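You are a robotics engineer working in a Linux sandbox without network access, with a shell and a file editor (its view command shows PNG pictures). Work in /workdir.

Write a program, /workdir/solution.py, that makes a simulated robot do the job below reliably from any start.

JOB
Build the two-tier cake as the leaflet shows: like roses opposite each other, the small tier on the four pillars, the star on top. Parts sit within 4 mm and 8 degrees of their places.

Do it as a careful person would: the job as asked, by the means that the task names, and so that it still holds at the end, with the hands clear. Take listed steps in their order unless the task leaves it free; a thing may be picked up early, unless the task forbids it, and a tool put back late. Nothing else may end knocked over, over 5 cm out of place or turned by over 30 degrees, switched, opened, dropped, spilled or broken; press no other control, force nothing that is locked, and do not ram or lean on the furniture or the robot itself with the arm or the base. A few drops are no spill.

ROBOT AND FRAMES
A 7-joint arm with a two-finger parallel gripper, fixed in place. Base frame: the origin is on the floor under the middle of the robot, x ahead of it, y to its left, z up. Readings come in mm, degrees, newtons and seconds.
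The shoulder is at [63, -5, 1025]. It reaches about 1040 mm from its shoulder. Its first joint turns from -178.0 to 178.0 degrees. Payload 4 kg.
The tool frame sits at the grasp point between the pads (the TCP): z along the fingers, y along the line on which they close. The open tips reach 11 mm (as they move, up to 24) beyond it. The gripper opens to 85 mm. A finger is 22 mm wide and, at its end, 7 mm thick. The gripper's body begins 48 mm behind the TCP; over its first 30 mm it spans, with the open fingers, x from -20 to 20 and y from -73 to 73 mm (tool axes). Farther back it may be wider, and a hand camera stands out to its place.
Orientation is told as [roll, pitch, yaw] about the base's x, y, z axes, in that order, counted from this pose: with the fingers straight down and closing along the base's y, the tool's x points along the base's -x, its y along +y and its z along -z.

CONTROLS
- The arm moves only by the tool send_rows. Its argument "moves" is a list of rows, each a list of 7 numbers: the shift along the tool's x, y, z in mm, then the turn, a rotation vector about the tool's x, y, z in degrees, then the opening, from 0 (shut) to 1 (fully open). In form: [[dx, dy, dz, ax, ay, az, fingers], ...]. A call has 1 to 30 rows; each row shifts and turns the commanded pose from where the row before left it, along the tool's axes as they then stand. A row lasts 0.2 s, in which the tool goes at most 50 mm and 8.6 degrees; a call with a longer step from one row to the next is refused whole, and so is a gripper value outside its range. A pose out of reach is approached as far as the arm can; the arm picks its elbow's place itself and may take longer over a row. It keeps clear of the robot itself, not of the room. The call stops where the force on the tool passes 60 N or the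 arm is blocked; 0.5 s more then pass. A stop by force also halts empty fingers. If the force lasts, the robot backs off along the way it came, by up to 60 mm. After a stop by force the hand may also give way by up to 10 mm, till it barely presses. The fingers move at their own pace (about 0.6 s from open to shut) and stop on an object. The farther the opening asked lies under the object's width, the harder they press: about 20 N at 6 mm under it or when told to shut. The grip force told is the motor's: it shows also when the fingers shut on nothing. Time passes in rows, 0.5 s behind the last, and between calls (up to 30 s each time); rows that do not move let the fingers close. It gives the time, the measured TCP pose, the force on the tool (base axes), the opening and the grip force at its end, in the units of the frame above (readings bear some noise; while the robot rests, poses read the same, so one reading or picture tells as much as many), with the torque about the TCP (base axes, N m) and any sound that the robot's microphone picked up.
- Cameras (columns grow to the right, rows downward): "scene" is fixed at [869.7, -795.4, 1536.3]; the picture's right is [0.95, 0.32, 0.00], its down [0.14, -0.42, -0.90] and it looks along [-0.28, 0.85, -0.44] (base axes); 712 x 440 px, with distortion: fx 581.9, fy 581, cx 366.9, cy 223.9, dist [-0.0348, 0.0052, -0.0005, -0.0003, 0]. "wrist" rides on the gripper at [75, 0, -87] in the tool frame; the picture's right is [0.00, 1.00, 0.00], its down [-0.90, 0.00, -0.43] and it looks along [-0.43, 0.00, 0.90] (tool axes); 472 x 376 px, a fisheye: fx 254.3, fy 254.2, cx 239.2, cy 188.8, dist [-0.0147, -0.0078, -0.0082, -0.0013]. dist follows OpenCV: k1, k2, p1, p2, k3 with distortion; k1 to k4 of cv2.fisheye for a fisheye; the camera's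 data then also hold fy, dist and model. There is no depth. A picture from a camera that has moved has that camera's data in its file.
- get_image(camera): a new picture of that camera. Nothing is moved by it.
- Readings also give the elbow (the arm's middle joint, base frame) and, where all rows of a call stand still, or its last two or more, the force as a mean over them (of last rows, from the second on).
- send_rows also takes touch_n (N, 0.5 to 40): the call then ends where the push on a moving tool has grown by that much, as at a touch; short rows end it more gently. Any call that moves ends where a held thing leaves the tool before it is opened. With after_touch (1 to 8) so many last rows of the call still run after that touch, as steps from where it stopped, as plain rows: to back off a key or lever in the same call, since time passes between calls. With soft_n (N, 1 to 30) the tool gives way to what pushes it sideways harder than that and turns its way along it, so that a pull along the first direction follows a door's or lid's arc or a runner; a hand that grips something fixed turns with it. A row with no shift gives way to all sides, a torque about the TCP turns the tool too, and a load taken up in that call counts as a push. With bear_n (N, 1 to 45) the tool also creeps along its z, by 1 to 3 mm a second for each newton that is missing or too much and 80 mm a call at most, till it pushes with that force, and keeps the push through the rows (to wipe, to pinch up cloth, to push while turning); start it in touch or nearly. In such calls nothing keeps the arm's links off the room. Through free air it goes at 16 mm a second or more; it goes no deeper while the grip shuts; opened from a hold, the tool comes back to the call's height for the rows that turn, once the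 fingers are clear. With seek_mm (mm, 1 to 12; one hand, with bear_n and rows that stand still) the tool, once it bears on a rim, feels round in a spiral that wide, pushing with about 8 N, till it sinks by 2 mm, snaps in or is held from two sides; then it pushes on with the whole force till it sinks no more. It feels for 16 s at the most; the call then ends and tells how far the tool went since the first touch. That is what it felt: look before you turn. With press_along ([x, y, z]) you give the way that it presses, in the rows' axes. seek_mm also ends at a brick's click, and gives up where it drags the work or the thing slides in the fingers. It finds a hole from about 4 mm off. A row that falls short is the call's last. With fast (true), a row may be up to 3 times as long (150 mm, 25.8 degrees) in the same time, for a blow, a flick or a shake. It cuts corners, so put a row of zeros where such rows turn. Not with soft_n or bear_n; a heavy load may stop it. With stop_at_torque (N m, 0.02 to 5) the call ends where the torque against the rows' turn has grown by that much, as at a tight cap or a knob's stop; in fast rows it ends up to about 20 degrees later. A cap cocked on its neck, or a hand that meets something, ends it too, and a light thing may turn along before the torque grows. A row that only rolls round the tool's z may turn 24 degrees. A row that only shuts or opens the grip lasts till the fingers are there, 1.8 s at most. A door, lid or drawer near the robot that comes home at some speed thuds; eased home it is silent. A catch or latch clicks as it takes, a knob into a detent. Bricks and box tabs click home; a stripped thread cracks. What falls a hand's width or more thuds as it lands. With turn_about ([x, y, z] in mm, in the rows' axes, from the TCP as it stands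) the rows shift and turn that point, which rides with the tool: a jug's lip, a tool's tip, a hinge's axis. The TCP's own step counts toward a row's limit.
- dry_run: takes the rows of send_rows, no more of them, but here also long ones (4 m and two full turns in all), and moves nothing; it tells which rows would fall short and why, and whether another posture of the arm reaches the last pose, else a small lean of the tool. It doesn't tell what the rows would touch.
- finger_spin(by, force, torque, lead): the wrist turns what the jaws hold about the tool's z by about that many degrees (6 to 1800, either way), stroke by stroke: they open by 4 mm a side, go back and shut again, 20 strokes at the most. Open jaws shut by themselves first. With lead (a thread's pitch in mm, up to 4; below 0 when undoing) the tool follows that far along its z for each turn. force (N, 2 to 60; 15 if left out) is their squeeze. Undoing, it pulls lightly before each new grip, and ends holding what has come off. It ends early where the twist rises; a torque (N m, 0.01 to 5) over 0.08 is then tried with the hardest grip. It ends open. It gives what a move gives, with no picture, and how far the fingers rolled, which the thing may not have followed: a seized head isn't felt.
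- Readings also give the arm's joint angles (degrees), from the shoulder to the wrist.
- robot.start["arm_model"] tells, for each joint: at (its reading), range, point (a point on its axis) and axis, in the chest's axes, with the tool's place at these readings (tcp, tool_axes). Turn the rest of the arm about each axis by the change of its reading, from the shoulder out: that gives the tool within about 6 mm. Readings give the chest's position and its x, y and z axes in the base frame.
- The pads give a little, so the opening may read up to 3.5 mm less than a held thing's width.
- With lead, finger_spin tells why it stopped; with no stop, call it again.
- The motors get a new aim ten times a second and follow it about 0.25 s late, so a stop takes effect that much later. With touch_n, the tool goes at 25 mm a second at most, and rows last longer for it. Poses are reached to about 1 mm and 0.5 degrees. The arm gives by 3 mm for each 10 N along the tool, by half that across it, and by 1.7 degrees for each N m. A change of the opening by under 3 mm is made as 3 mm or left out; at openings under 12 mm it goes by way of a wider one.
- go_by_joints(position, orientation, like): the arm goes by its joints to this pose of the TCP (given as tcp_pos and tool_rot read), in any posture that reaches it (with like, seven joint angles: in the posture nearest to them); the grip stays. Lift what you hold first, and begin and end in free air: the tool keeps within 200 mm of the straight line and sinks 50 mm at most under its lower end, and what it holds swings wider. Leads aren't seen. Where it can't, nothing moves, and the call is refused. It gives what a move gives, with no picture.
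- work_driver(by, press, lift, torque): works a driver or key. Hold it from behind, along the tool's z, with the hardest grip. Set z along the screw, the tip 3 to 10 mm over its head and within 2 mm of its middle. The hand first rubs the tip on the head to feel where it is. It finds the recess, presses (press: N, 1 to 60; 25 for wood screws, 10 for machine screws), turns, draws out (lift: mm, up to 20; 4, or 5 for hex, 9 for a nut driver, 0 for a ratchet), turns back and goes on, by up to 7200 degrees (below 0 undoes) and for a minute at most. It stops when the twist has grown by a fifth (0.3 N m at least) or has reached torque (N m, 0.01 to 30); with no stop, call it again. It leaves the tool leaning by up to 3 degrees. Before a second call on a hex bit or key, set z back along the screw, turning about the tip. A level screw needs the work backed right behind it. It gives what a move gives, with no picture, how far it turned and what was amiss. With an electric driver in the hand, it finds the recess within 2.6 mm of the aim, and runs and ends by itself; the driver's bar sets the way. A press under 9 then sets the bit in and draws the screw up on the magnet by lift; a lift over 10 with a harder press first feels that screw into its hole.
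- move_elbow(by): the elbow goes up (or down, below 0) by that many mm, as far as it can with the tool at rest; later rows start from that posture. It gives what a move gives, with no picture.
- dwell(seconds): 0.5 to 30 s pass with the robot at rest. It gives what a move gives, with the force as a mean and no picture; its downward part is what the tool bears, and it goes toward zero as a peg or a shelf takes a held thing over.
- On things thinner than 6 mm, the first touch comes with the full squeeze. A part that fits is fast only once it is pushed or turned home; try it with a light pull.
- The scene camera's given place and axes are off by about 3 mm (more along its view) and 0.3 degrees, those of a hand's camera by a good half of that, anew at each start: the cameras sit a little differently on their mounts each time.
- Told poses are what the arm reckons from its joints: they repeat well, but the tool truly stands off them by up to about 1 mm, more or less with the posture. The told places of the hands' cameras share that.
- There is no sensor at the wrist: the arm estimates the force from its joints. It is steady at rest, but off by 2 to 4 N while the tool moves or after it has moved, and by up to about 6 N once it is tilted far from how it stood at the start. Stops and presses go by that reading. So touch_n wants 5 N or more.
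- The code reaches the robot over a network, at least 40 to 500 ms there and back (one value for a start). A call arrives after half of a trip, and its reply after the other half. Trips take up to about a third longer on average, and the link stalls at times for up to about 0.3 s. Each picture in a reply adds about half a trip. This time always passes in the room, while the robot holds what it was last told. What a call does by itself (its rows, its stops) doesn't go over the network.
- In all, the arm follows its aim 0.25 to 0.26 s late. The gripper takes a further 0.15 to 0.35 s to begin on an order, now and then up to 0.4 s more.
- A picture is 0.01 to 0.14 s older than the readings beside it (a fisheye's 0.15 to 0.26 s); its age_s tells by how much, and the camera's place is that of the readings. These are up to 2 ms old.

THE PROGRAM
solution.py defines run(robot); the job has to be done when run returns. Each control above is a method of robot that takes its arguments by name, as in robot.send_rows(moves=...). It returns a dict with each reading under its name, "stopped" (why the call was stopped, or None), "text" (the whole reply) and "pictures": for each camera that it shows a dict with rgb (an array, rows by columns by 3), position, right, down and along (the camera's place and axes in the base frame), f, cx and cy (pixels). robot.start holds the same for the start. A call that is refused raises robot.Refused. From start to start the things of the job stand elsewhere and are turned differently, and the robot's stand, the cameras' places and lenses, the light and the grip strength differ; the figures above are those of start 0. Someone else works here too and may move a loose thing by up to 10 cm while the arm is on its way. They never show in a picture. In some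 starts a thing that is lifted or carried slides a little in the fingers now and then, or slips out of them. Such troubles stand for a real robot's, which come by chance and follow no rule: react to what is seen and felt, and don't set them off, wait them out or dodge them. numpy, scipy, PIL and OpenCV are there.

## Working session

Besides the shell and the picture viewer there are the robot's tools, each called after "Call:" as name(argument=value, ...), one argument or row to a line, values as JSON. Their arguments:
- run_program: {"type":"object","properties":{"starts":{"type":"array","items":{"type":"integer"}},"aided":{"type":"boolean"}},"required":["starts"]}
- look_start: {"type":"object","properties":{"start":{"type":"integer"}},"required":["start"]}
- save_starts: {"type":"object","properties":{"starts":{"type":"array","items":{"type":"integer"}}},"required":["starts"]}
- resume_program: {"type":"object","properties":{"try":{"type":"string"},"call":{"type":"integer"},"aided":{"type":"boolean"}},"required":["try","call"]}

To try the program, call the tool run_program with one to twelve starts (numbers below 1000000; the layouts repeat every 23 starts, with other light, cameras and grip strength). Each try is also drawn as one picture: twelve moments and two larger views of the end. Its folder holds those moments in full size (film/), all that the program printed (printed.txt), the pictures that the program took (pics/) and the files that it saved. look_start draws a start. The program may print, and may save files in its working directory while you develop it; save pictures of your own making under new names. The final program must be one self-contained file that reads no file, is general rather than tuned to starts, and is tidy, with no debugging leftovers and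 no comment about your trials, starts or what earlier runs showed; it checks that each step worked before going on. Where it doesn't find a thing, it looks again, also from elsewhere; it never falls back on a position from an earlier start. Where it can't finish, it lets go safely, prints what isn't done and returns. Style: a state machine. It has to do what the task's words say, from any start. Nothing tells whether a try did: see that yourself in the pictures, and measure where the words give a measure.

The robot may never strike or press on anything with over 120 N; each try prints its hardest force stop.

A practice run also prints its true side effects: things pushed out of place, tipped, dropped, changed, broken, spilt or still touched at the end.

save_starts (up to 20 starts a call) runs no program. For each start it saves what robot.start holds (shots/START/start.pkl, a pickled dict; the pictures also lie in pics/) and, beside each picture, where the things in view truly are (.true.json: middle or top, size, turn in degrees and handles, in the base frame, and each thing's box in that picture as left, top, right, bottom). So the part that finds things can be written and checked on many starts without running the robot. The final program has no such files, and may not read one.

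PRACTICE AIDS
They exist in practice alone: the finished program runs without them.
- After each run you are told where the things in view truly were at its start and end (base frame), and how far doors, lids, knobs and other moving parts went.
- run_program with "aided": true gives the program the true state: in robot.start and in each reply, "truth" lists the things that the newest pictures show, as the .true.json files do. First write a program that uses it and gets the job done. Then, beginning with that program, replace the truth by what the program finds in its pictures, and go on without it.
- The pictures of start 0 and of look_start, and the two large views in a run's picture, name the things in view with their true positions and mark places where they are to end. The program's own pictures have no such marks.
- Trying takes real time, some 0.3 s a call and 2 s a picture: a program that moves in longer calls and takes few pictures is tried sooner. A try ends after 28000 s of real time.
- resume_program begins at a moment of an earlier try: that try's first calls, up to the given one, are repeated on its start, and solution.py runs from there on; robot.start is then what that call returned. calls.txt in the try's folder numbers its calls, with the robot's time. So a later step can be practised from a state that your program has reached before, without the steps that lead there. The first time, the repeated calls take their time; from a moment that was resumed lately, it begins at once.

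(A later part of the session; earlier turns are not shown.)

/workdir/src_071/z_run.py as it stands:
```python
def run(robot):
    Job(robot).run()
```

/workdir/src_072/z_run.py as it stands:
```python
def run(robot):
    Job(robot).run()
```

```bash
cd /workdir; cat offline.py; cat mk.sh mkfinal.sh; ls runs/072_start79 runs/072_start79/pics; cat runs/072_start79/printed.txt
```

```text
import pickle, glob, json, numpy as np, cv2
import lib
from lib import *
np.set_printoptions(precision=1, suppress=True, linewidth=200)
def views(run, mount=None):
    if not run.startswith('runs'): run=(glob.glob('/workdir/runs/%s_*'%run)+glob.glob('/workdir/runs/%s'%run))[0]
    L=sum([pickle.load(open(f,'rb')) for f in sorted(glob.glob(run+'/views*.pkl'))],[]); out=[]
    for n,d in enumerate(L):
        v=View.__new__(View); v.rgb=d['rgb'].astype(np.float32); v.told=Pose(*d['told']); v.tool=Pose(*d['tool']); v.opening=d['opening']
        v.focal,v.centre,v.lens=d['focal'],d['centre'],d['lens']; v.mount=d['mount'] if mount is None else mount; v.tag=d['tag']; v.tints={}; v.n=n; v.call=d['call']; v.last=d['last']; v.hold=d.get('hold') and Pose(*d['hold']); v.step=d.get('step')
        t=d['truth']; v.truth=t['things'] if isinstance(t,dict) else t
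        out.append(v)
    return out
def bgr(v): return np.ascontiguousarray(v.rgb.astype(np.uint8)[...,::-1])
def sheet(ims,out='/workdir/v/a.png',cols=4,scale=1.0,labels=None):
    ims=[cv2.resize(i,None,fx=scale,fy=scale,interpolation=cv2.INTER_CUBIC if scale>1 else cv2.INTER_AREA) for i in ims]
    ims=[i if i.ndim==3 else cv2.cvtColor(i,cv2.COLOR_GRAY2BGR) for i in ims]
    if labels:
        for i,l in zip(ims,labels): cv2.putText(i,str(l),(3,13),0,.45,(0,0,0),3); cv2.putText(i,str(l),(3,13),0,.45,(0,255,0),1)
    h=max(i.shape[0] for i in ims); w=max(i.shape[1] for i in ims)
    ims=[cv2.copyMakeBorder(i,0,h-i.shape[0],0,w-i.shape[1],0) for i in ims]
    while len(ims)%cols: ims.append(np.zeros_like(ims[0]))
    cv2.imwrite(out,np.vstack([np.hstack(ims[i:i+cols]) for i in range(0,len(ims),cols)]))
def crop(v,pt,r=40,im=None):
    c=v.project(np.array(pt,float)) if len(pt)==3 else pt
    return cv2.getRectSubPix(bgr(v) if im is None else im,(2*r+1,2*r+1),(round(float(c[0])),round(float(c[1]))))
def picview(path, mount, opening):
    """A view from a saved picture and its json."""
    d=json.load(open(path[:-4]+'.json')); d['rgb']=cv2.imread(path)[...,::-1]
    v=View(d,None,opening,np.array(mount,float))
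    cam=Pose(np.array([75.,0,-87]),np.column_stack([[0,1,0],unit([-.9,0,-.43]),unit([-.43,0,.9])]))
    V0=views('012')[0]; cam=V0.tool.inverse().times(V0.told)
    v.tool=v.told.times(cam.inverse()); return v
def draw(v,pts,s=3,col=(0,255,0),im=None):
    im=cv2.resize(bgr(v),None,fx=s,fy=s,interpolation=cv2.INTER_CUBIC) if im is None else im
    for p in (v.project(pts)+.5)*s-.5: cv2.circle(im,(int(round(p[0])),int(round(p[1]))),1,col,-1)
    return im
#!/bin/bash
# usage: mk.sh [extra files]  -> solution.py (and lib.py for offline use)
cd /workdir; cat src/[a-w]_*.py > lib.py; cat lib.py "$@" > solution.py; python3 -m py_compile solution.py
#!/bin/bash
cd /workdir; cat src/[a-w]_*.py src/z_run.py | grep -v '^ *note(' > solution.py; python3 -m py_compile solution.py
runs/072_start79:
calls.txt
film
film.png
pics
printed.txt
solution.py

runs/072_start79/pics:
000_scene.json
000_scene.png
000_wrist.json
000_wrist.png
009_wrist.json
009_wrist.png
014_wrist.json
014_wrist.png
019_wrist.json
019_wrist.png
024_wrist.json
024_wrist.png
029_wrist.json
029_wrist.png
034_wrist.json
034_wrist.png
039_wrist.json
039_wrist.png
044_wrist.json
044_wrist.png
049_wrist.json
049_wrist.png
053_wrist.json
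053_wrist.png
058_wrist.json
058_wrist.png
064_wrist.json
064_wrist.png
068_wrist.json
068_wrist.png
073_wrist.json
073_wrist.png
078_wrist.json
078_wrist.png
085_wrist.json
085_wrist.png
090_wrist.json
090_wrist.png
095_wrist.json
095_wrist.png
100_wrist.json
100_wrist.png
106_wrist.json
106_wrist.png
111_wrist.json
111_wrist.png
115_wrist.json
115_wrist.png
120_wrist.json
120_wrist.png
125_wrist.json
125_wrist.png
129_wrist.json
129_wrist.png
134_wrist.json
134_wrist.png
138_wrist.json
138_wrist.png
143_wrist.json
143_wrist.png
148_wrist.json
148_wrist.png
152_wrist.json
152_wrist.png
158_wrist.json
158_wrist.png
167_wrist.json
167_wrist.png
175_wrist.json
175_wrist.png
179_wrist.json
179_wrist.png
184_wrist.json
184_wrist.png
188_wrist.json
188_wrist.png
193_wrist.json
193_wrist.png
197_wrist.json
197_wrist.png
201_wrist.json
201_wrist.png
206_wrist.json
206_wrist.png
210_wrist.json
210_wrist.png
215_wrist.json
215_wrist.png
219_wrist.json
219_wrist.png
223_wrist.json
223_wrist.png
228_wrist.json
228_wrist.png
240_wrist.json
240_wrist.png
244_wrist.json
244_wrist.png
248_wrist.json
248_wrist.png
253_wrist.json
253_wrist.png
257_wrist.json
257_wrist.png
261_wrist.json
261_wrist.png
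267_wrist.json
267_wrist.png
271_wrist.json
271_wrist.png
275_wrist.json
275_wrist.png
280_wrist.json
280_wrist.png
284_wrist.json
284_wrist.png
288_wrist.json
288_wrist.png
292_wrist.json
292_wrist.png
297_wrist.json
297_wrist.png
301_wrist.json
301_wrist.png
305_wrist.json
305_wrist.png
survey: the small tier is not in sight
survey: the small tier is not in sight
survey: the small tier is not in sight
survey: the small tier is not in sight
Not done: back pink rose, left yellow rose, right yellow rose, front pink rose, back left pillar, back right pillar, front left pillar, front right pillar, small tier, star
```

```bash
cd /workdir; cat src/h_job.py
```

```text
# --------------------------------------------------------------------------------------
# The job
# --------------------------------------------------------------------------------------
State = enum.Enum("State", "SURVEY CHOOSE FIND PICK PUSH LAY INSERT CHECK CENTRE_TIER REACH_TIER "
                           "LIFT_TIER SET_TIER CHECK_TIER NUDGE_TIER RECOVER FINISH DONE")
Step = namedtuple("Step", "name kind colour hole")
Part = namedtuple("Part", "kind colour pose")
Pick = namedtuple("Pick", "cost tool load places")   # places to lay the part, if it is to be laid

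# The leaflet's steps. Holes count as in CAKE_HOLES; the star's plane holds the yellow roses.
STEPS = [Step("back pink rose", ROSE, "pink", 1), Step("left yellow rose", ROSE, "yellow", 2),
         Step("right yellow rose", ROSE, "yellow", 0), Step("front pink rose", ROSE, "pink", 3),
         Step("back left pillar", PILLAR, None, 5), Step("back right pillar", PILLAR, None, 4),
         Step("front left pillar", PILLAR, None, 6), Step("front right pillar", PILLAR, None, 7),
         Step("small tier", TIER, None, None), Step("star", STAR, None, None)]
# Views of the large tier: distance, the hand's tilt, the way it tilts, and its twist.
CAKE_VIEWS = [(220, 15, 0, 0), (240, 15, 0, 80), (240, 15, 0, -80), (230, 42, 0, 0),
              (250, 35, -60, -50), (250, 35, 60, 50)]
GUIDED = {ROSE: 20.0, PILLAR: 48.0, STAR: 28.0}      # how deep a tip goes while it is held
ENTERED = 10.0                                       # from this depth on it is surely in its hole
HOLE_SIZE = {ROSE: ROSE_HOLE, PILLAR: PILLAR_HOLE, STAR: STAR_HOLE}
CLEAR_OUTLINE, FAINT_OUTLINE = 0.3, 0.22
AWKWARD = 9.0                                        # a grip that costs more is a last resort
MOST_TROUBLES, MOST_LAYINGS, MOST_NUDGES = 10, 7, 6  # for one step
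MOST_ATTEMPTS = 3                                    # to insert a rose with one hold


class Job:
    def __init__(self, robot):
        self.arm = Arm(robot)
        self.planner = Planner(self.arm)
        self.things = self.planner.things
        self.cake = self.bench = self.tier = self.stand = None
        self.parts = {}                     # the loose parts by name
        self.names = (f"part {number}" for number in itertools.count())
        self.done = []
        self.hops = []                      # the postures passed on the way round the mast
        self.step = self.target = self.load = self.places = self.lost_at = None
        self.misses = []                    # the openings of the step's grips that have failed
        self.planned_push = self.carry = None
        self.troubles = self.attempts = self.layings = self.nudges = 0

    def run(self):
        state = State.SURVEY
        while state is not State.DONE:
            try:
                state = getattr(self, state.name.lower())()
            except (Trouble, ValueError, self.arm.robot.Refused) as trouble:
                print(f"{self.step.name if self.step else 'survey'}: {trouble}")
                self.troubles += 1
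                state = State.FINISH if self.troubles > MOST_TROUBLES + 2 else State.RECOVER

    # ---- looking ------------------------------------------------------------------------
    def look_from(self, eye, target):
        """A view of the target from about there, as a list that is empty if there is none."""
        pose = self.planner.viewpoint(eye, target, self.load)
        if pose is None or not self.planner.try_travel(pose, self.load):
            return []
        return [self.arm.look()]

    def look_round(self, target, height, radius, count=3):
        """Views of the target from a circle above it; from new sides after each trouble."""
        first = bearing(self.arm.kinematics.outward(target)) + 60 + 50 * self.troubles
        eyes = target + height * Z + radius * heading(first + np.arange(count) * 360 / count)
        return [view for eye in eyes for view in self.look_from(eye, target)]

    def look_over(self, spots):
        """Views from high above these spots of the bench."""
        return [view for spot in self.bench.apply(flat(spots))
                for view in self.look_from(spot + 300 * Z, spot)]

    # ---- what is where ------------------------------------------------------------------
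    def on_counter(self, point, slack=0.0):
        x, y, z = self.bench.local(point)
        return (COUNTER_END < x < 440 and COUNTER_FRONT - slack < y < COUNTER_BACK
                and abs(z - 62) < 60 + slack)

    def beside_cake(self, point):
        return self.on_counter(point) and self.cake.local(point)[0] < -BOARD_RADIUS - 20

    def at_rest(self, head, slack):
        """Whether a rose with its head about there would lie on something."""
        gap = min(solid.distance(head) for name in ("counter", "rack", "cake", "fountain kit")
                  for solid in self.things[name])
        return self.on_counter(head, slack) and abs(gap - ROSE_RADIUS) < 8 + slack

    def rose_shows(self, name, view):
        """Whether the rose's colour fills its head's place, as far as nothing hides that."""
        _, colour, pose = self.parts[name]
        points = facing(view, pose.p).apply(np.concatenate([ring(3, 16), ring(7, 16)]))
        points = points[view.sees(points) & self.planner.in_sight(view.eye, points, name)]
        return len(points) < 12 or np.percentile(view.sample(tint(view, colour), points), 35) > 3

    def hole(self, step):
        """The mouth of the hole that the step's part goes into."""
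        if step.kind is STAR:
            return self.tier.p + TIER_HEIGHT * Z
        return self.cake.apply(CAKE_HOLES[step.hole])

    def seat(self, step):
        """The pose in which the step's part is to end."""
        if step.kind is TIER:
            return self.cake.shifted((PILLAR_BASE - PILLAR_CAP) * Z)
        return upright(step.kind, self.hole(step) - SEATED[step.kind] * Z, self.cake.R[:, 0])

    def note(self, part):
        """Enters a loose part, in place of an earlier entry for it."""
        for name, known in list(self.parts.items()):
            if known.kind is part.kind and length(known.pose.p - part.pose.p) < 20:
                self.forget(name)
        name = next(self.names)
        self.parts[name], self.things[name] = part, part.kind.solids(part.pose)
        return name

    def forget(self, name):
        self.parts.pop(name, None)
        self.things.pop(name, None)

    def note_cake(self, cake):
        self.cake, self.things["cake"] = cake, cake_solids(cake)
        for step in self.done:
            if step.hole is not None:
                self.things[step.name] = step.kind.solids(self.seat(step))

    def note_tier(self, tier):
        self.tier, self.things["small tier"] = tier, TIER.solids(tier)

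    def note_roses(self, views):
        """Enters the loose roses that the views show, and returns their names."""
        for name, (kind, _, pose) in list(self.parts.items()):
            steep = [view for view in views if angle_between(view.eye - pose.p, Z) < 40
                     and view.sees(pose.p + ring(ROSE_RADIUS, 8)).all()]
            if kind is ROSE and len(steep) > 1 \
                    and not any(self.rose_shows(name, view) for view in steep):
                self.forget(name)
        seated = [self.seat(step).p for step in self.done if step.kind is ROSE]
        names, floors = [], self.bench.p[2] + np.array([0.0, RACK_HEIGHT, CAKE_HEIGHT])
        for colour in ("pink", "yellow"):
            for head in find_heads(views, colour, self.at_rest):
                if any(length(head - place) < 12 for place in seated):
                    continue
                pose = lying_rose(views, colour, head, floors)
                for standing in in_sockets(ROSE, self.bench):
                    if length(head - standing.p) < 7:
                        pose = standing.shifted((head - standing.p) * [1, 1, 0])
                if pose is not None:
                    names.append(self.note(Part(ROSE, colour, pose)))
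        return names

    def candidates(self):
        """The known parts that fit the step: the one that was handled last, then the nearest."""
        names = [name for name, part in self.parts.items()
                 if (part.kind, part.colour) == (self.step.kind, self.step.colour)]
        return sorted(names, key=lambda name: (name != self.target,
                                               length(self.parts[name].pose.p - self.cake.p)))

    # ---- survey -------------------------------------------------------------------------
    def survey(self):
        """Finds the large tier, calibrates the camera on it and maps the bench."""
        self.things.clear()
        self.parts.clear()
        self.things["mast"] = [Cylinder(np.r_[MAST, 0], Z, MAST_RADIUS, 0, 2000)]
        self.things["counter"] = [Cylinder(np.zeros(3), Z, 3000, 0, COUNTER_HEIGHT + 160)]
        views, cake = self.survey_cake()
        counter = cake.p[2] - CAKE_HEIGHT
        bench = find_rack(views, counter, cake)
        for angle in (-35, -55, 35, 55):
            if bench is None:
                spot = cake.turned(Z, angle, self.arm.kinematics.shoulder).p
                views += self.look_from(spot + 280 * Z, spot)
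                bench = find_rack(views, counter, cake)
        if bench is None:
            raise Trouble("the rack is not in sight")
        self.bench = bench
        self.note_cake(nearest_quarter(cake, bench.yaw))
        leaflet = find_leaflet(views, bench, cake)
        if leaflet is None:
            raise Trouble("the leaflet is not in sight")
        self.things.update(fixtures(bench), leaflet=leaflet_solids(leaflet))

        near = [view for x, y in ((-90, -70), (100, -70), (100, 130), (-90, 130))
                for view in self.look_from(bench.apply([x, y, 310]), bench.apply([x, 0.8 * y, 0]))]
        self.bench = bench = refine_rack(views + near, bench) or bench
        self.things.update(fixtures(bench))
        for kind in (PILLAR, STAR):
            for pose in in_sockets(kind, bench):
                self.note(Part(kind, None, pose))
        self.note_roses(near)
        self.locate_tier(views)
        self.troubles = 0
        return State.CHOOSE

    def survey_cake(self):
        """Views of the large tier from many sides, and its pose."""
        arm, planner, views = self.arm, self.planner, []
        home = planner.home().turned(Z, 15.0 * self.troubles, arm.kinematics.shoulder)
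        for angle in (0, 35, -35, 70, -70, 105, -105):
            if planner.try_travel(home.turned(Z, angle, arm.kinematics.shoulder)):
                views.append(arm.look())
                cake = find_cake(views[-1], COUNTER_HEIGHT + CAKE_HEIGHT)
                if cake is not None:
                    break
        else:
            raise Trouble("the large tier is not in sight")
        outward = arm.kinematics.outward(cake.p)
        for distance, tilt, swing, twist in CAKE_VIEWS:
            way = turn(Z, swing + 10 * self.troubles) @ outward
            rotation = axes(-Z * cos(tilt) + way * sin(tilt), way) @ turn(Z, twist)
            sight = unit(rotation @ arm.camera.R @ [0, -0.2, 1])
            pose = Pose(cake.p - distance * sight - rotation @ arm.camera.p, rotation)
            possible = np.isfinite(planner.costs([[pose]], arm.opening, 5, 6)[0])
            if possible and planner.try_travel(pose):
                views.append(arm.look())
        cake, misfit = calibrate(views, cake)
        if misfit > 1.5:
            raise Trouble("the pictures of the large tier disagree")
        return views, cake

    def locate_tier(self, views):
        """Enters the small tier on its stand, from these views or else from new ones."""
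        base, left = self.bench.p[2] + STAND_HEIGHT, self.bench.local(self.cake.p)[0] - 230
        tier = find_tier(views, base, self.bench.yaw, self.beside_cake)
        for spot in itertools.product((left, left - 90), (0, 110)):
            if tier is None:
                views = views + self.look_over([spot])
                tier = find_tier(views, base, self.bench.yaw, self.beside_cake)
        if tier is None:
            raise Trouble("the small tier is not in sight")
        self.note_tier(tier)
        if self.step is None or not self.troubles or length(tier.p - self.stand.p) > 30:
            self.stand = tier
            self.things["stand"] = [Cylinder(tier.p, Z, STAND_RADIUS + 4, -STAND_HEIGHT, 0)]

    def measure_tier(self):
        self.arm.grip(FULL_OPENING)
        self.locate_tier(self.look_round(self.tier.p + 25 * Z, 210, 40))

    def choose(self):
        """Takes up the leaflet's next step."""
        step = next((step for step in STEPS if step not in self.done), None)
        if step != self.step:
            self.step, self.troubles, self.layings, self.misses = step, 0, 0, []
        if step is None or self.troubles > MOST_TROUBLES or self.layings > MOST_LAYINGS:
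            return State.FINISH
        return State.CENTRE_TIER if step.kind is TIER else State.FIND

    # ---- roses, pillars and star --------------------------------------------------------
    def find(self):
        """Settles on a part for the present step and, if it lies loose, measures its pose."""
        self.arm.grip(FULL_OPENING)
        if self.lost_at is not None:
            place, self.lost_at = np.r_[self.lost_at[:2], self.bench.p[2]], None
            self.note_roses(self.look_round(place, 300, 90, 4))
        if not self.candidates():
            shift = 35 * (self.troubles % 3)
            self.note_roses(self.look_over(np.array(SEARCH_SPOTS) - shift * (self.troubles > 0)))
        if not self.candidates():
            raise Trouble("no such part is in sight")
        self.target = self.candidates()[0]
        if self.step.kind is ROSE:
            place = self.parts[self.target].pose.p
            views = self.look_round(place, 230, 80)
            self.forget(self.target)
            seen = [name for name in self.note_roses(views) if name in self.candidates()]
            if not seen:
                self.lost_at = place
                raise Trouble("the part is not where it was")
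            self.target = min(seen, key=lambda name: length(self.parts[name].pose.p - place))
            if length(self.parts[self.target].pose.p - place) > 40:
                raise Trouble("the part is not where it was")
        return State.PICK

    def plan_pick(self, pose):
        """The Pick for the target in that pose: to insert it, or else to lay it down."""
        planner, name, kind = self.planner, self.target, self.step.kind
        plan = Pick(*planner.plan_pick(name, pose, TO_INSERT[kind],
                                       lambda load: self.insert_options(load)[1].min()), None)
        if kind in TO_LAY and plan.cost > 3.5 + 1.5 * self.layings:
            places = planner.resting_places(name, kind, self.bench)
            choices = [load._replace(cost=load.cost + 2.5 * self.misses.count(load.opening))
                       for load in TO_LAY[kind]]
< truncated lines 282-474 >
...    step, seat = self.step, self.seat(self.step)
        self.things[step.name] = step.kind.solids(seat)
        views = [self.arm.look()]
        self.draw_back()
        part = self.seated_part(views, seat)
        note('seated', part and part.p - seat.p)
        if part is None or not sits_well(part, seat):
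            views += self.look_round(seat.p, 130, 100)
            part = self.seated_part(views, seat)
            note('seated again', part and part.p - seat.p)
        if part is not None and sits_well(part, seat):
            self.done.append(step)
            return State.CHOOSE
        del self.things[step.name]
        if part is None:
            self.lost_at = seat.p
            raise Trouble("the part is not in its hole")
        self.target, self.layings = self.note(Part(step.kind, step.colour, part)), self.layings + 1
        return State.FINISH if self.layings > MOST_LAYINGS else State.PICK

    # ---- the small tier -----------------------------------------------------------------
    def take_posture(self, joints):
        """Goes to these joint angles, high in free air: by the joints, or else by rows."""
        arm, kinematics = self.arm, self.carry.kinematics
        if arm.hop(joints):
            return True
        goal = Pose(*kinematics.tools(joints))
        path = self.planner.level_route(kinematics, arm.aim, goal, arm.opening)
        return path is not None and arm.reaches(path) and arm.glide(path, step=25.0, swing=4.0)

    def enter_gate(self, carry):
        """Takes the posture in which the hand lies level for that carry; False if it can't."""
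        self.planner.reset_posture(None)
        self.carry = carry
        for joints in ROUND_THE_MAST * carry.kinematics.behind:
            if not self.take_posture(joints):
                return False
            self.hops.append(joints)
        return self.take_posture(carry.gate)

    def leave_gate(self):
        """Goes back from a level pose, clear of the plate, to the usual posture."""
        arm, planner, carry = self.arm, self.planner, self.carry
        top = Pose(*carry.kinematics.tools(carry.gate))
        if arm.aim.p[2] < top.p[2] - 60 and arm.aim.gap(top)[1] < 120:
            path = planner.level_route(carry.kinematics, arm.aim, top, arm.opening)
            arm.glide(path or line(arm.aim, arm.aim.shifted(150 * Z)), step=25.0, swing=4.0)
        while self.hops:
            self.take_posture(self.hops.pop())
        home = planner.home(self.cake.p)
        arm.jump(home, arm.kinematics.solve(*stacked([home]))[0][0])
        self.carry = None

    def centre_tier(self):
        """Measures the small tier, and pushes it to its stand's middle if wedging has moved it."""
        self.measure_tier()
        for _ in range(3):
            if length((self.tier.p - self.stand.p)[:2]) < 4 or not self.push_rim(self.stand, 1.0):
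                break
            self.measure_tier()
        return State.REACH_TIER

    def reach_tier(self):
        """Brings the level hand beside the small tier's plate."""
        arm = self.arm
        postures = [Kinematics(arm.robot.start, 90.0, 0.0, behind) for behind in (False, True)]
        arm.grip(WEDGE_STAGES[0][0])
        carries = self.planner.carries(postures, self.tier, self.seat(self.step))
        for carry in itertools.islice(carries, 6):
            note(carry.wedge, carry.kinematics.behind, round(carry.seat.yaw))
            onward = [carry.wedge.tool(self.tier, *stage) for stage in WEDGE_STAGES[::2]]
            onward += carry.way_over[::4]
            onward += [carry.wedge.tool(carry.seat, *RELEASE), carry.way_out[0]]
            if (self.enter_gate(carry) and arm.reaches(carry.way_in)
                    and arm.glide(carry.way_in, step=25.0, swing=4.0) and arm.reaches(onward)):
                return State.LIFT_TIER
            self.leave_gate()
        raise Trouble("the plate can not be reached")

    def wedge_stages(self, stages):
        for stage in stages:
            if stage[0] != self.arm.asked:
                self.arm.grip(stage[0])
            self.arm.straight(self.carry.wedge.tool(self.tier, *stage), step=1.5, swing=1.0)

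    def wedge_plate(self):
        """Closes the fingers on the tipped plate, and again if they press too little or much."""
        arm = self.arm
        self.wedge_stages(WEDGE_STAGES[1:])
        for tilt in (WEDGE_TILT, WEDGE_TILT + 1.5):
            self.wedge_stages([(WEDGE_STAGES[-1][0], tilt)])
            arm.grip(WEDGE_GAP)
            note('closed', tilt, arm.opening, arm.squeeze)
            if not arm.stopped and arm.squeeze < MOST_SQUEEZE:
                arm.rest()
                note('settled', arm.opening, arm.squeeze)
                if FINGER_SPRING * (arm.opening - FIRM_GAP) < arm.squeeze < MOST_SQUEEZE:
                    return
        raise Trouble(f"the fingers press the plate with {arm.squeeze} N")

    def lift_tier(self):
        """Wedges the plate between the fingers and lifts the tier off its stand."""
        arm, carry = self.arm, self.carry
        seen, score = fit_outline([arm.look()], TIER_SHAPE, self.tier, (3, 3, 1.5, 0.3, 0.3, 0.1))
        note('side', seen.p - self.tier.p, round(score, 2))
        if (score < max(0.46 - 0.05 * self.troubles, CLEAR_OUTLINE)
                or length(seen.p - self.tier.p) > 6):
            raise Trouble("the small tier has moved")
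        self.tier = Pose(seen.p, self.tier.R)
        entry = carry.wedge.tool(self.tier, *WEDGE_STAGES[0])
        entry = entry.shifted(-1.5 * carry.wedge.way(self.tier))
        if not arm.feel(line(arm.aim, entry, 4.0), 8):
            raise Trouble("the fingers met something")
        self.load = carry.wedge.load()
        self.wedge_plate()
        arm.straight(arm.aim.shifted(TIER_LIFT * Z), step=4.0)
        if arm.squeeze > MOST_SQUEEZE:
            raise Trouble(f"the fingers press the plate with {arm.squeeze} N")
        expected = self.droop()
        self.measure_hold(arm.look())
        if self.droop() > MOST_DROOP + self.troubles:
            raise Trouble("the small tier hangs too steeply")
        if self.droop() > expected + 3:
            way = self.planner.way_over(carry.kinematics, arm.aim, carry.seat, self.load)
            if way is not None and arm.reaches(way):
                self.carry = carry._replace(way_over=way)
            elif self.droop() > expected + 7:
                raise Trouble("there is no way for the small tier as it hangs")
        return State.SET_TIER

    def droop(self):
        return angle_between(self.arm.aim.times(self.load.hold).axis, Z)

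    def measure_hold(self, view):
        """Measures how the tier hangs, counted from the commanded pose."""
        tier, score = fit_outline([view], TIER_SHAPE, self.arm.aim.times(self.load.hold),
                                  (3, 3, 1.5, 4, 4, 0.1), view.tool)
        note('hold', tier.apply(26 * Z), round(angle_between(tier.axis, Z), 1), round(score, 2), self.arm.squeeze, self.arm.opening)
        if score < CLEAR_OUTLINE:
            raise Trouble("the small tier does not hang in the fingers as it should")
        self.load = self.load._replace(hold=self.arm.aim.inverse().times(tier))

    def set_tier(self):
        """Lowers the plate's far hole over its peg, then tips the plate down onto the others."""
        arm, carry = self.arm, self.carry
        if not arm.glide(carry.way_over, step=12.0, swing=2.0):
            raise Trouble("the arm did not arrive over the pillars")
        for _ in range(2):
            view = arm.look()
            self.measure_hold(view)
            cake, score = fit_outline([view], PILLARS_SHAPE, self.cake, (2, 2, 1.5, 0.1, 0.1, 0.1))
            note('pillars', cake.p - self.cake.p, round(score, 2))
            if score < FAINT_OUTLINE - 0.03 * self.troubles:
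                raise Trouble("the pillars do not show under the small tier")
            seat = carry.seat.shifted((cake.p - self.cake.p) * (score > FAINT_OUTLINE))
            tool = perching_tool(seat, self.load.hold, arm.aim)
            arm.straight(tool.shifted(17.0 * Z), step=3.0, swing=1.0)
        self.set_down(seat)
        way_out = carry.way_out[0].p - carry.wedge.tool(carry.seat, *RELEASE).p
        arm.straight(arm.aim.shifted(way_out), step=5.0)
        self.leave_gate()
        return State.CHECK_TIER

    def set_down(self, seat):
        """Perches the plate's far side, then lowers its near side on the opened lower finger."""
        arm = self.arm
        tool = perching_tool(seat, self.load.hold, arm.aim)
        arm.straight(tool.shifted(3.5 * Z), step=1.5, swing=1.0)
        tier, lower = tool.times(self.load.hold), -np.sign(tool.R[2, 1]) * Y
        borne = tier.local(tool.apply(finger_tip(WEDGE_GAP) * Z + self.load.width / 2 * lower))
        for opening, share in ((15.0, 0.35), (RELEASE[0], 0.0)):
            arm.grip(opening)
            place = perched(seat, unit(Z + share * (tier.axis - Z))).apply(borne * [1, 1, 0])
            fingertip = finger_tip(opening) * Z + opening / 2 * lower
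            arm.straight(Pose(place - tool.R @ fingertip, tool.R), step=1.5)
        self.load = None
        self.note_tier(seat)
        arm.straight(arm.aim.shifted(-2.5 * Z))

    def check_tier(self):
        """Makes sure that the plate lies on the pillars' caps."""
        seat = nearest_quarter(self.seat(self.step), self.tier.yaw)
        self.arm.grip(FULL_OPENING)
        views = self.look_round(seat.p + TIER_HEIGHT * Z, 170, 70)
        tier, score = fit_outline(views, TIER_SHAPE, seat.shifted(4 * Z), (4, 4, 5, 4, 4, 0.1))
        note('seat', tier.p - seat.p, round(angle_between(tier.axis, Z), 1), round(score, 2))
        if score < FAINT_OUTLINE:
            raise Trouble("the small tier does not show on the pillars")
        self.note_tier(tier)
        if (length(tier.p - seat.p) > 3.5 or tier.p[2] > seat.p[2] + 2.2
                or angle_between(tier.axis, Z) > 2.2):
            return State.NUDGE_TIER if self.nudges < MOST_NUDGES else State.FINISH
        self.done.append(self.step)
        return State.CHOOSE

    def push_rim(self, goal, beyond):
        """Pushes the plate's rim in where it stands out from the goal, and that far beyond.

        Where there is no room for that, it pushes askew. False if there is none at all."""
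        arm, offset = self.arm, (self.tier.p - goal.p) * [1, 1, 0]
        options, extras = [], []
        for skew, lean, side in itertools.product((0, 25, -25, 50, -50), (0, 18), (1, -1)):
            way = turn(Z, skew) @ unit(offset)
            stroke, clear = offset @ way + beyond, (offset @ way + 14) * way
            rim = goal.p + offset + (PLATE_RADIUS + FINGER_WIDTH / 2 - stroke) * way
            end = Pose(rim + (finger_tip(0) - 5) * Z, axes(-Z, side * way)).turned(
                np.cross(arm.kinematics.outward(rim), Z), lean, rim)
            options.append([end.shifted(clear + 70 * Z), end.shifted(clear), end])
            extras.append(lean / 6 + abs(skew) / 4)
        costs = self.planner.costs(options, 0, 3, 10, ignored=["small tier"]) + extras
        if np.isinf(costs.min()):
            return False
        above, beside, end = options[costs.argmin()]
        arm.grip(0)
        self.planner.travel(above)
        if arm.feel(line(above, beside, 5.0), 8):
            arm.feel(line(beside, end, 1.0), 6)
        arm.follow(line(arm.aim, beside, 5.0) + line(beside, above, 10.0))
        return True

    def nudge_tier(self):
        """Pushes the plate along the pillars' pegs, so that its holes find them."""
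        self.nudges += 1
        if not self.push_rim(self.seat(self.step), min(0.6 * self.nudges, 2.0)):
            raise Trouble("the plate's rim can not be reached")
        return State.CHECK_TIER

    def put_tier_back(self):
        """Draws the tier, if it is held, to its stand's middle and takes the fingers from it."""
        arm, carry = self.arm, self.carry
        if self.load is not None:
            here = int(np.argmin([length(pose.p - arm.aim.p) for pose in carry.way_over]))
            if here > 2:
                arm.glide(carry.way_over[here::-1], step=12.0, swing=2.0)
            offset = (self.tier.p - self.stand.p) * [1, 1, 0]
            self.tier = self.tier.shifted(-offset - TIER_SLIP * carry.wedge.way(self.tier))
            self.wedge_stages([(arm.asked, WEDGE_TILT + 3), (arm.asked, 9.0)]
                              + WEDGE_STAGES[-2::-1])
            self.load = None
        if length(arm.aim.p - carry.way_in[-1].p) < 100:
            arm.straight(carry.way_in[-1], step=5.0)
        self.leave_gate()

    # ---- when a step has not worked -----------------------------------------------------
    def recover(self):
        """Brings the hand back into free air and tells where to begin again."""
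        arm = self.arm
        arm.rest()
        if self.step is None:
            return State.SURVEY if self.troubles < 4 else State.FINISH
        if self.step.kind is TIER:
            if self.carry is not None:
                self.put_tier_back()
            if self.tier.p[2] > self.cake.p[2] and self.troubles <= MOST_TROUBLES:
                return State.CHECK_TIER
        elif self.load is not None and arm.opening > self.load.width / 2:
            tip = arm.aim.times(self.load.hold).apply(self.load.kind.tip * Z) - self.hole(self.step)
            if length(tip[:2]) < 50 and tip[2] < HOVER:
                arm.straight(arm.aim.shifted((1.5 * HOVER - tip[2]) * Z), step=8.0)
            if self.places is None and (self.attempts < MOST_ATTEMPTS
                                        or self.load.kind not in TO_LAY):
                return State.INSERT if self.troubles <= MOST_TROUBLES else State.FINISH
            self.places = self.planner.resting_places(self.target, self.load.kind, self.bench)
            return State.LAY
        else:
            if self.load is not None:
                self.lost_at, self.load = arm.aim.apply(self.load.hold.p), None
            if self.planner.gaps([arm.aim], arm.opening)[0] < 20:
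                arm.grip(max(arm.asked, arm.opening + SPARE_OPENING))
                self.draw_back()
        return State.CHOOSE

    def finish(self):
        """Lets go of what is held, lifts the hand clear and tells what is not done."""
        arm = self.arm
        try:
            if self.carry is not None:
                self.put_tier_back()
            if self.load is not None:
                arm.straight(arm.aim.shifted((self.bench.p[2] - arm.aim.p[2]) * Z), touch_n=6)
                self.let_go()
                self.draw_back()
            self.planner.try_travel(self.planner.home())
        except (Trouble, ValueError, arm.robot.Refused) as trouble:
            print(f"clearing the hand: {trouble}")
        missing = [step.name for step in STEPS if step not in self.done]
        print("Not done: " + ", ".join(missing) if missing else "The cake is built.")
        return State.DONE
```

```bash
cd /workdir; cat src/a_head.py src/b_cam.py src/c_model.py
```

```text
"""Builds the two-tier cake of the leaflet: roses, pillars, small tier, star.

Lengths are in mm, angles in degrees, places in the robot's base frame unless noted.
"""
import enum
import functools
import itertools
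from collections import namedtuple

import cv2
import numpy as np
from scipy import ndimage
from scipy.optimize import least_squares
from scipy.spatial.transform import Rotation

# --------------------------------------------------------------------------------------
# Dimensions of the kit and of the hand
# --------------------------------------------------------------------------------------
COUNTER_HEIGHT = 850.0          # nominal; measured anew from the large tier
CAKE_HEIGHT, CAKE_RADIUS, BOARD_RADIUS = 82.0, 101.0, 125.0
ROSE_HOLES = [(78.0, 0), (0, 78.0), (-78.0, 0), (0, -78.0)]
PILLAR_HOLES = [(46.7, 46.7), (-46.7, 46.7), (-46.7, -46.7), (46.7, -46.7)]
ROSE_HOLE, PILLAR_HOLE, PLATE_HOLE, STAR_HOLE = 6.9, 12.1, 10.3, 7.5    # diameters

# The bench frame has its origin on the counter under the star's socket in the rack,
# x along the rack, away from the cakes, and y towards the wall.
RACK_HEIGHT, SOCKET_DEPTH = 30.0, 25.0
RACK_OUTLINE = (-130.0, 130.0, -82.0, 21.0)
RACK_ROSE_SOCKETS = [(-90.0, -60.0), (-30.0, -60.0), (30.0, -60.0), (90.0, -60.0)]
RACK_PILLAR_SOCKETS = [(-112.0, 0), (-60.0, 0), (60.0, 0), (112.0, 0)]
COUNTER_FRONT, COUNTER_BACK, COUNTER_END = -124.0, 425.0, -665.0
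SEARCH_SPOTS = [(150, -50), (20, -50), (-110, -50), (-110, 80), (20, 80), (150, 80), (150, 210),
                (180, 310), (20, 310), (20, 210), (-110, 210), (-240, 100), (-240, -30),
                (-370, -30), (-370, 100)]
LEAFLET_WIDTH, LEAFLET_LENGTH, LEAFLET_LEAN = 420.0, 303.0, 29.0

# A part's own origin is the point by which it is gripped; its axis runs to its tip.
ROSE_TIP, ROSE_BASE, ROSE_MIDDLE, ROSE_TOP, ROSE_RADIUS = 40.0, 9.5, 1.5, -9.0, 13.0
PILLAR_TIP, PILLAR_BASE, PILLAR_CAP, PILLAR_TOP, PILLAR_RADIUS = 106.0, 36.0, -12.0, -24.0, 11.0
STAR_TIP, STAR_RADIUS, STAR_NOTCH, STAR_THICKNESS = 72.0, 26.0, 11.0, 6.0
PLATE_RADIUS, PLATE_THICKNESS, STAND_HEIGHT, STAND_RADIUS = 82.0, 4.0, 45.0, 36.0
TIER_RADIUS, TIER_HEIGHT = 50.0, 52.0

FULL_OPENING, FINGER_WIDTH = 85.0, 22.0
SPARE_OPENING = 11.0            # how much wider than a part the fingers come and go
APPROACH, HOVER = 45.0, 20.0    # the last straight way to a part; a tip's height over its hole
MOST_SAG = 35.0                 # of the elbow under its usual place
MAST, MAST_RADIUS, LINK_RADIUS = np.array([-61.0, 174.0]), 30.0, 52.0    # on the robot's stand

X, Y, Z = np.eye(3)
FINGERS_DOWN = np.diag([-1.0, 1.0, -1.0])


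class Trouble(Exception):
    """A step did not work; the state machine decides how to go on."""


# --------------------------------------------------------------------------------------
# Geometry
# --------------------------------------------------------------------------------------
def unit(v):
    v = np.asarray(v, float)
    return v / np.maximum(np.linalg.norm(v, axis=-1, keepdims=True), 1e-9)


def length(v):
    return np.linalg.norm(v, axis=-1)


def dot(a, b):
    return np.sum(a * b, axis=-1)


def sin(angle):
    return np.sin(np.radians(angle))


def cos(angle):
    return np.cos(np.radians(angle))


def angle_between(a, b):
    return np.degrees(np.arccos(np.clip(dot(unit(a), unit(b)), -1, 1)))


def heading(angle):
    """The level direction at that angle from the base's x."""
    return np.stack([cos(angle), sin(angle), np.zeros_like(angle, float)], -1)


def bearing(v):
    return np.degrees(np.arctan2(v[..., 1], v[..., 0]))


def wrap(angle, period=360.0):
    return (angle + period / 2) % period - period / 2


def turn(axis, angle):
    return Rotation.from_rotvec(unit(axis) * np.asarray(angle, float)[..., None],
                                degrees=True).as_matrix()


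def axes(z, x):
    """The rotation with that z axis whose x axis is nearest to x."""
    z = unit(z)
    x = unit(x - z * dot(x, z)[..., None])
    z = np.broadcast_to(z, x.shape)
    return np.stack([x, np.cross(z, x), z], -1)


def tilting(start, end):
    """The shortest rotation that takes the direction start to end."""
    return turn(np.cross(start, end) + 1e-9 * X, angle_between(start, end))


def to_segment(point, start, end):
    share = np.clip(dot(point - start, end - start) / (dot(end - start, end - start) + 1e-9), 0, 1)
    return length(start + share[..., None] * (end - start) - point)


def ring(radius, count=24):
    return radius * heading(np.arange(count) * 360.0 / count)


def flat(points):
    """Points of a plane as points in space."""
    return np.pad(np.asarray(points, float), ((0, 0), (0, 1)))


class Pose(namedtuple("Pose", "p R")):
    """A place and a rotation."""

    def apply(self, points):
        return np.asarray(points, float) @ self.R.T + self.p

    def local(self, points):
        return (np.asarray(points, float) - self.p) @ self.R

    def times(self, other):
        return Pose(self.apply(other.p), self.R @ other.R)

    def inverse(self):
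        return Pose(-self.p @ self.R, self.R.T)

    def shifted(self, by):
        return Pose(self.p + by, self.R)

    def turned(self, axis, angle, about):
        rotation = turn(axis, angle)
        return Pose(about + rotation @ (self.p - about), rotation @ self.R)

    def gap(self, other):
        """Distance and angle to another pose."""
        angle = Rotation.from_matrix(self.R.T @ other.R).magnitude()
        return length(other.p - self.p), np.degrees(angle)

    @property
    def yaw(self):
        return bearing(self.R[:, 0])

    @property
    def axis(self):
        return self.R[:, 2]


def level_pose(x, y, z, yaw):
    return Pose(np.array([x, y, z], float), turn(Z, yaw))


def stacked(poses):
    return np.array([pose.p for pose in poses]), np.array([pose.R for pose in poses])


def line(start, goal, step=8.0, swing=4.0):
    """Poses along the straight way from start (left out) to goal."""
    distance, angle = start.gap(goal)
    count = int(max(1, np.ceil(distance / step), np.ceil(angle / swing)))
    shares = np.arange(1, count + 1)[:, None] / count
    whole = Rotation.from_matrix(start.R.T @ goal.R).as_rotvec()
    rotations = start.R @ Rotation.from_rotvec(shares * whole).as_matrix()
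    return [Pose(p, R) for p, R in zip(start.p + shares * (goal.p - start.p), rotations)]


# --------------------------------------------------------------------------------------
# The wrist camera
# --------------------------------------------------------------------------------------
class View:
    """A fisheye picture. mount is the shared, calibrated error of the camera's seat."""

    def __init__(self, picture, tool, opening, mount):
        self.rgb = np.asarray(picture["rgb"], np.float32)
        self.tool, self.opening, self.mount = tool, opening, mount
        left, _, right = np.linalg.svd(
            np.column_stack([picture["right"], picture["down"], picture["along"]]))
        self.told = Pose(np.array(picture["position"], float), left @ right)
        self.focal = np.array([picture["f"], picture["fy"]], float)
        self.centre = np.array([picture["cx"], picture["cy"]], float)
        self.lens = np.r_[np.asarray(picture["dist"], float)[::-1], 1.0]
        self.tints = {}

    @property
    def pose(self):
        error = Rotation.from_rotvec(self.mount[3:], degrees=True).as_matrix()
        return self.told.times(Pose(self.mount[:3], error))

    @property
    def eye(self):
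        return self.told.apply(self.mount[:3])

    def project(self, points):
        q = self.pose.local(points)
        off_axis = np.maximum(np.hypot(q[..., 0], q[..., 1]), 1e-9)
        angle = np.arctan2(off_axis, q[..., 2])
        bent = angle * np.polyval(self.lens, np.minimum(angle, 1.2) ** 2)
        return q[..., :2] * (bent / off_axis)[..., None] * self.focal + self.centre

    def ray(self, pixels):
        offset = (np.asarray(pixels, float) - self.centre) / self.focal
        bent = angle = np.maximum(length(offset), 1e-9)
        for _ in range(10):
            angle = bent / np.polyval(self.lens, np.minimum(angle, 1.2) ** 2)
        return np.concatenate([offset * (np.sin(angle) / bent)[..., None],
                               np.cos(angle)[..., None]], -1) @ self.pose.R.T

    def on_plane(self, pixels, point, normal=Z):
        rays = self.ray(pixels)
        return self.eye + rays * (dot(point - self.eye, normal) / dot(rays, normal))[..., None]

    def sample(self, image, points):
        """The image's values where these points show."""
        pixels = self.project(points).astype(np.float32)
        rows = np.resize(pixels, (-(-pixels.size // 2048), 1024, 2))
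        values = cv2.remap(image, rows, None, cv2.INTER_LINEAR)
        values = values.reshape((-1,) + image.shape[2:])[:pixels.size // 2]
        return values.reshape(pixels.shape[:-1] + image.shape[2:])

    @property
    def unhidden(self):
        """1 where the picture shows the room, 0 on the hand and beyond the lens's rim."""
        if not hasattr(self, "_unhidden"):
            mask = np.zeros(self.rgb.shape[:2], np.float32)
            cv2.circle(mask, tuple(int(c) for c in self.centre), int(0.99 * self.focal[0]), 1.0, -1)
            mask[:2] = mask[-2:] = mask[:, :2] = mask[:, -2:] = 0
            for corners in finger_solids(self.opening):
                pixels = self.project(self.tool.apply(corners)).round().astype(np.int32)
                cv2.fillConvexPoly(mask, cv2.convexHull(pixels), 0.0)
            self._unhidden = cv2.erode(mask, np.ones((3, 3), np.uint8))
        return self._unhidden

    def sees(self, points):
        return self.sample(self.unhidden, points) > 0.99

    def scale(self, point):
        """Pixels for each mm at that point."""
        return self.focal[0] / length(point - self.eye)


def intersect(eyes, rays):
    """The point nearest to all rays, and its largest distance from one."""
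    eyes, rays = np.asarray(eyes), np.asarray(rays)
    across = np.eye(3) - rays[:, :, None] * rays[:, None, :]
    point = np.linalg.lstsq(across.sum(0), np.einsum("nij,nj->i", across, eyes), rcond=None)[0]
    return point, length(np.einsum("nij,nj->ni", across, point - eyes)).max()


# --------------------------------------------------------------------------------------
# Shapes of the hand and of the obstacles
# --------------------------------------------------------------------------------------
def finger_tip(opening):
    """How far the fingertips reach beyond the TCP."""
    return np.sqrt(57.0 ** 2 - (opening / 2 - 5.5) ** 2) - 32.0


def finger_sections(opening):
    """The links of the finger at +y: (half width along x, outline in y and z)."""
    pad, tip = opening / 2, finger_tip(opening)
    elbow = (np.interp(opening, [0, 40, 85], [63, 68, 73]),
             np.interp(opening, [0, 40, 85], [-59, -75, -90]))
    return [
        (11.0, [(pad, tip), (pad + 7, tip), (pad + 7, tip - 38), (pad, tip - 38)]),
        (8.5, [(pad + 7, tip - 7), (pad + 13.5, tip - 7), (pad + 13.5, tip - 38),
               (pad + 7, tip - 38)]),
        (15.0, [(pad + 2, tip - 38), (pad + 14, tip - 37), (pad + 32, tip - 45),
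                (pad + 33, tip - 56), (pad + 2, tip - 56)]),
        (19.5, [(pad + 2, tip - 56), (pad + 35, tip - 55), (elbow[0], elbow[1] + 4),
                (elbow[0] - 2, elbow[1] - 8), (30, -95), (8, -85)]),
    ]


def finger_solids(opening):
    """The corners of the convex pieces of both fingers and the palm, in the tool frame."""
    solids = [np.array(list(itertools.product((-12, 12), (-30, 30), (-48, -90))), float)]
    for (half, outline), side in itertools.product(finger_sections(opening), (-1, 1)):
        solids.append(np.array([(x, side * y, z) for x in (-half, half) for y, z in outline]))
    return solids


@functools.lru_cache(maxsize=64)
def hand_spheres(opening):
    """Rows of x, y, z and radius that cover the hand, its cameras and the last link."""
    spheres = []
    for (half, outline), side in itertools.product(finger_sections(opening), (-1, 1)):
        for a, b in zip(outline, outline[1:] + outline[:1]):
            count = int(np.ceil(length(np.subtract(b, a)) / (9 if half < 12 else 14)))
            spheres += [(x, side * y, z, 0) for y, z in np.linspace(a, b, count, endpoint=False)
                        for x in (-half, 0, half)]
    spheres += [(0, y, -68, 21) for y in (-20, 0, 20)]
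    spheres += [(0, 0, z, 39) for z in range(-105, -170, -16)]
    spheres += [(0, 0, z, 47) for z in range(-190, -330, -24)]
    spheres += [(x, y, z, 1) for x in (-56, -43, -30) for y in (-17, 0, 17)
                for z in (-80, -93, -106, -120)]
    spheres += [(80, y, -100, 21) for y in (-8, 8)] + [(52, 0, -118, 14)]
    spheres += [(x, y, -150, 20) for x in (45, 62) for y in (-30, -10, 10, 30)]
    return np.array(spheres, float)


class Box:
    def __init__(self, frame, xs, ys, zs):
        spans = np.array([xs, ys, zs], float)
        self.frame = Pose(frame.apply(spans.mean(1)), frame.R)
        self.half = np.abs(spans[:, 1] - spans[:, 0]) / 2

    def distance(self, points):
        beyond = np.abs(self.frame.local(points)) - self.half
        return length(np.maximum(beyond, 0)) + np.minimum(beyond.max(-1), 0)


class Cylinder:
    def __init__(self, point, axis, radius, start, end):
        self.middle = point + axis * (start + end) / 2
        self.axis, self.radius, self.half = axis, radius, abs(end - start) / 2

    def distance(self, points):
        offset = points - self.middle
        along = offset @ self.axis
        out = np.sqrt(np.maximum(dot(offset, offset) - along ** 2, 0)) - self.radius
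        up = np.abs(along) - self.half
        return np.hypot(np.maximum(out, 0), np.maximum(up, 0)) + np.minimum(np.maximum(out, up), 0)

    def edges(self, eye):
        """Points on the rims and flanks of a cylinder along z, and the way each edge runs."""
        offset = eye - self.middle
        half = np.degrees(np.arccos(min(self.radius / length(offset[:2]), 1.0)))
        for side in (-1, 1):
            flank = self.middle + self.radius * heading(bearing(offset) + side * half)
            for height in np.arange(1 - self.half, self.half, 1.5):
                yield flank + height * Z, Z
            for spoke in ring(self.radius, int(1.5 * self.radius)):
                yield self.middle + spoke + side * self.half * Z, unit(np.cross(Z, spoke))


class FlatStar:
    """Five points about the origin in the x-z plane, one of them towards -z."""

    CORNERS = np.array([radius * turn(Y, 36.0 * index) @ -Z
                        for index, radius in enumerate([STAR_RADIUS, STAR_NOTCH] * 5)])

    def distance(self, points):
        angle = np.abs(wrap(np.degrees(np.arctan2(points[..., 0], -points[..., 2])), 72.0))
        folded = length(points[..., ::2])[..., None] * heading(angle)
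        normal = unit(np.cross(STAR_NOTCH * heading(np.float64(36)) - STAR_RADIUS * X, Z))
        return np.maximum((folded - STAR_RADIUS * X) @ normal,
                          np.abs(points[..., 1]) - STAR_THICKNESS / 2)

    def edges(self, _eye):
        for corner, following in zip(self.CORNERS, np.roll(self.CORNERS, 1, axis=0)):
            for across in np.linspace(-0.4, 0.4, 9) * STAR_THICKNESS:
                yield corner + across * Y, Y
            for side, share in itertools.product((-0.5, 0.5), np.linspace(0.1, 0.9, 7)):
                yield (corner + share * (following - corner) + side * STAR_THICKNESS * Y,
                       unit(following - corner))


def clearance(solids, places, rotations, spheres):
    """For each tool pose, the least gap between the spheres and the solids."""
    points = spheres[:, :3] @ np.swapaxes(rotations, 1, 2) + places[:, None]
    reach = (length(spheres[:, :3]) + spheres[:, 3]).max()
    least = np.full(len(places), 100.0)
    for solid in solids:
        near = (solid.distance(places) < reach + least) & (least > -5)
        if near.any():
            gaps = (solid.distance(points[near]) - spheres[:, 3]).min(1)
            least[near] = np.minimum(least[near], gaps)
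    return least


# --------------------------------------------------------------------------------------
# The arm's reach
# --------------------------------------------------------------------------------------
class Kinematics:
    """The arm as ball joint, hinge and ball joint, passing in front of the mast or behind it.

    The elbow swivels up to that far from its top; the joints keep spare degrees from their ends."""

    FLANGE = np.diag([-1.0, -1.0, 1.0])

    def __init__(self, start, swivel=45.0, spare=4.0, behind=False):
        model = start["arm_model"]
        points = np.array(model["point"], float) + start["chest position"]
        self.shoulder = np.array([points[0, 0], points[0, 1], points[1, 2]])
        self.upper, self.fore = length(points[3] - points[1]), length(points[5] - points[3])
        self.hand = length(np.add(model["tcp"], start["chest position"]) - points[5])
        self.limit = np.array(model["range"], float)[:, 1] - [0, 0, 0, 0, 6, 0, 3]
        self.swivels = np.arange(-swivel, swivel + 1, 15.0 if spare else 6.0)
        self.spare, self.behind = spare, behind

    def postures(self, places, rotations):
        """For each pose and swivel: the joint angles, and the room left at each of the limits."""
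        wrist = (places - self.hand * rotations[:, :, 2])[:, None]
        span = length(wrist - self.shoulder)[..., None]
        along = (wrist - self.shoulder) / span
        up = unit(Z - along * along[..., 2:])
        near = np.clip((self.upper ** 2 + span ** 2 - self.fore ** 2) / (2 * self.upper * span),
                       -1, 1)
        swivel = self.swivels[None, :, None]
        upper = near * along + np.sqrt(1 - near ** 2) * (
            cos(swivel) * up + sin(swivel) * np.cross(along, up))
        elbow = self.shoulder + self.upper * upper
        fore = unit(wrist - elbow)
        hinge = unit(np.cross(upper, fore))
        frame = np.stack([np.cross(hinge, fore), hinge, fore], -1)
        m = np.swapaxes(frame, -1, -2) @ (rotations @ self.FLANGE)[:, None]

        forward = np.where(self.behind | (dot(np.cross(Z, upper), hinge) > -1e-9), 1, -1)
        q1 = bearing(upper * forward[..., None])
        side = heading(q1 + 90)
        joints = np.stack([
            q1, angle_between(upper, Z) * forward,
            -np.degrees(np.arctan2(dot(np.cross(side, hinge), upper), dot(side, hinge))),
            angle_between(upper, fore), -bearing(m[..., :2, 2]),
            np.degrees(np.arccos(np.clip(m[..., 2, 2], -1, 1))),
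            -np.degrees(np.arctan2(m[..., 2, 1], -m[..., 2, 0]))], -1)

        chain = np.array(np.broadcast_arrays(
            self.shoulder, elbow, wrist, wrist + 0.6 * (places[:, None] - wrist)))[..., :2]
        winding = wrap(np.diff(bearing(chain - MAST), axis=0)).sum(0)
        from_mast = to_segment(MAST, chain[:-1], chain[1:]).min(0) - MAST_RADIUS - LINK_RADIUS
        from_base = to_segment(self.shoulder[:2], chain[2], chain[3]) - 2 * LINK_RADIUS
        from_mast = np.where((winding < -60) == self.behind, from_mast, -150 - from_mast)
        if self.behind:
            joints[..., 0] %= 360
        room = np.stack([joints[..., 3] - 10, joints[..., 5] - 8, from_mast / 3, from_base / 3], -1)
        return joints, np.concatenate([self.limit - np.abs(joints), room], -1) - self.spare

    def solve(self, places, rotations):
        """Joint angles for each pose, and their strain: about 0 at ease, inf out of reach."""
        joints, room = self.postures(places, rotations)
        strain = np.exp(-np.maximum(room, 0) / 8).sum(-1) + (self.swivels / 45) ** 2
        strain[room.min(-1) < 0] = np.inf
        best, rows = strain.argmin(1), np.arange(len(places))
        return joints[rows, best], strain[rows, best]

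    def strain(self, poses):
        return self.solve(*stacked(poses))[1]

    def margins(self, places, rotations):
        """For each pose, the room left at the nearest limit; below 0 it is out of reach."""
        return self.postures(places, rotations)[1].min(-1).max(-1)

    def tools(self, joints):
        """The tool's places and rotations at these joint angles."""
        places, rotations = self.shoulder, np.eye(3)
        for axis, angles, link in zip((Z, Y, -Z, Y, -Z, Y, -Z), np.transpose(joints),
                                      (0, self.upper, 0, self.fore, 0, self.hand, 0)):
            rotations = rotations @ turn(axis, angles)
            places = places + link * rotations[..., 2]
        return places, rotations @ self.FLANGE

    def outward(self, point):
        return unit((point - self.shoulder) * [1, 1, 0])
```

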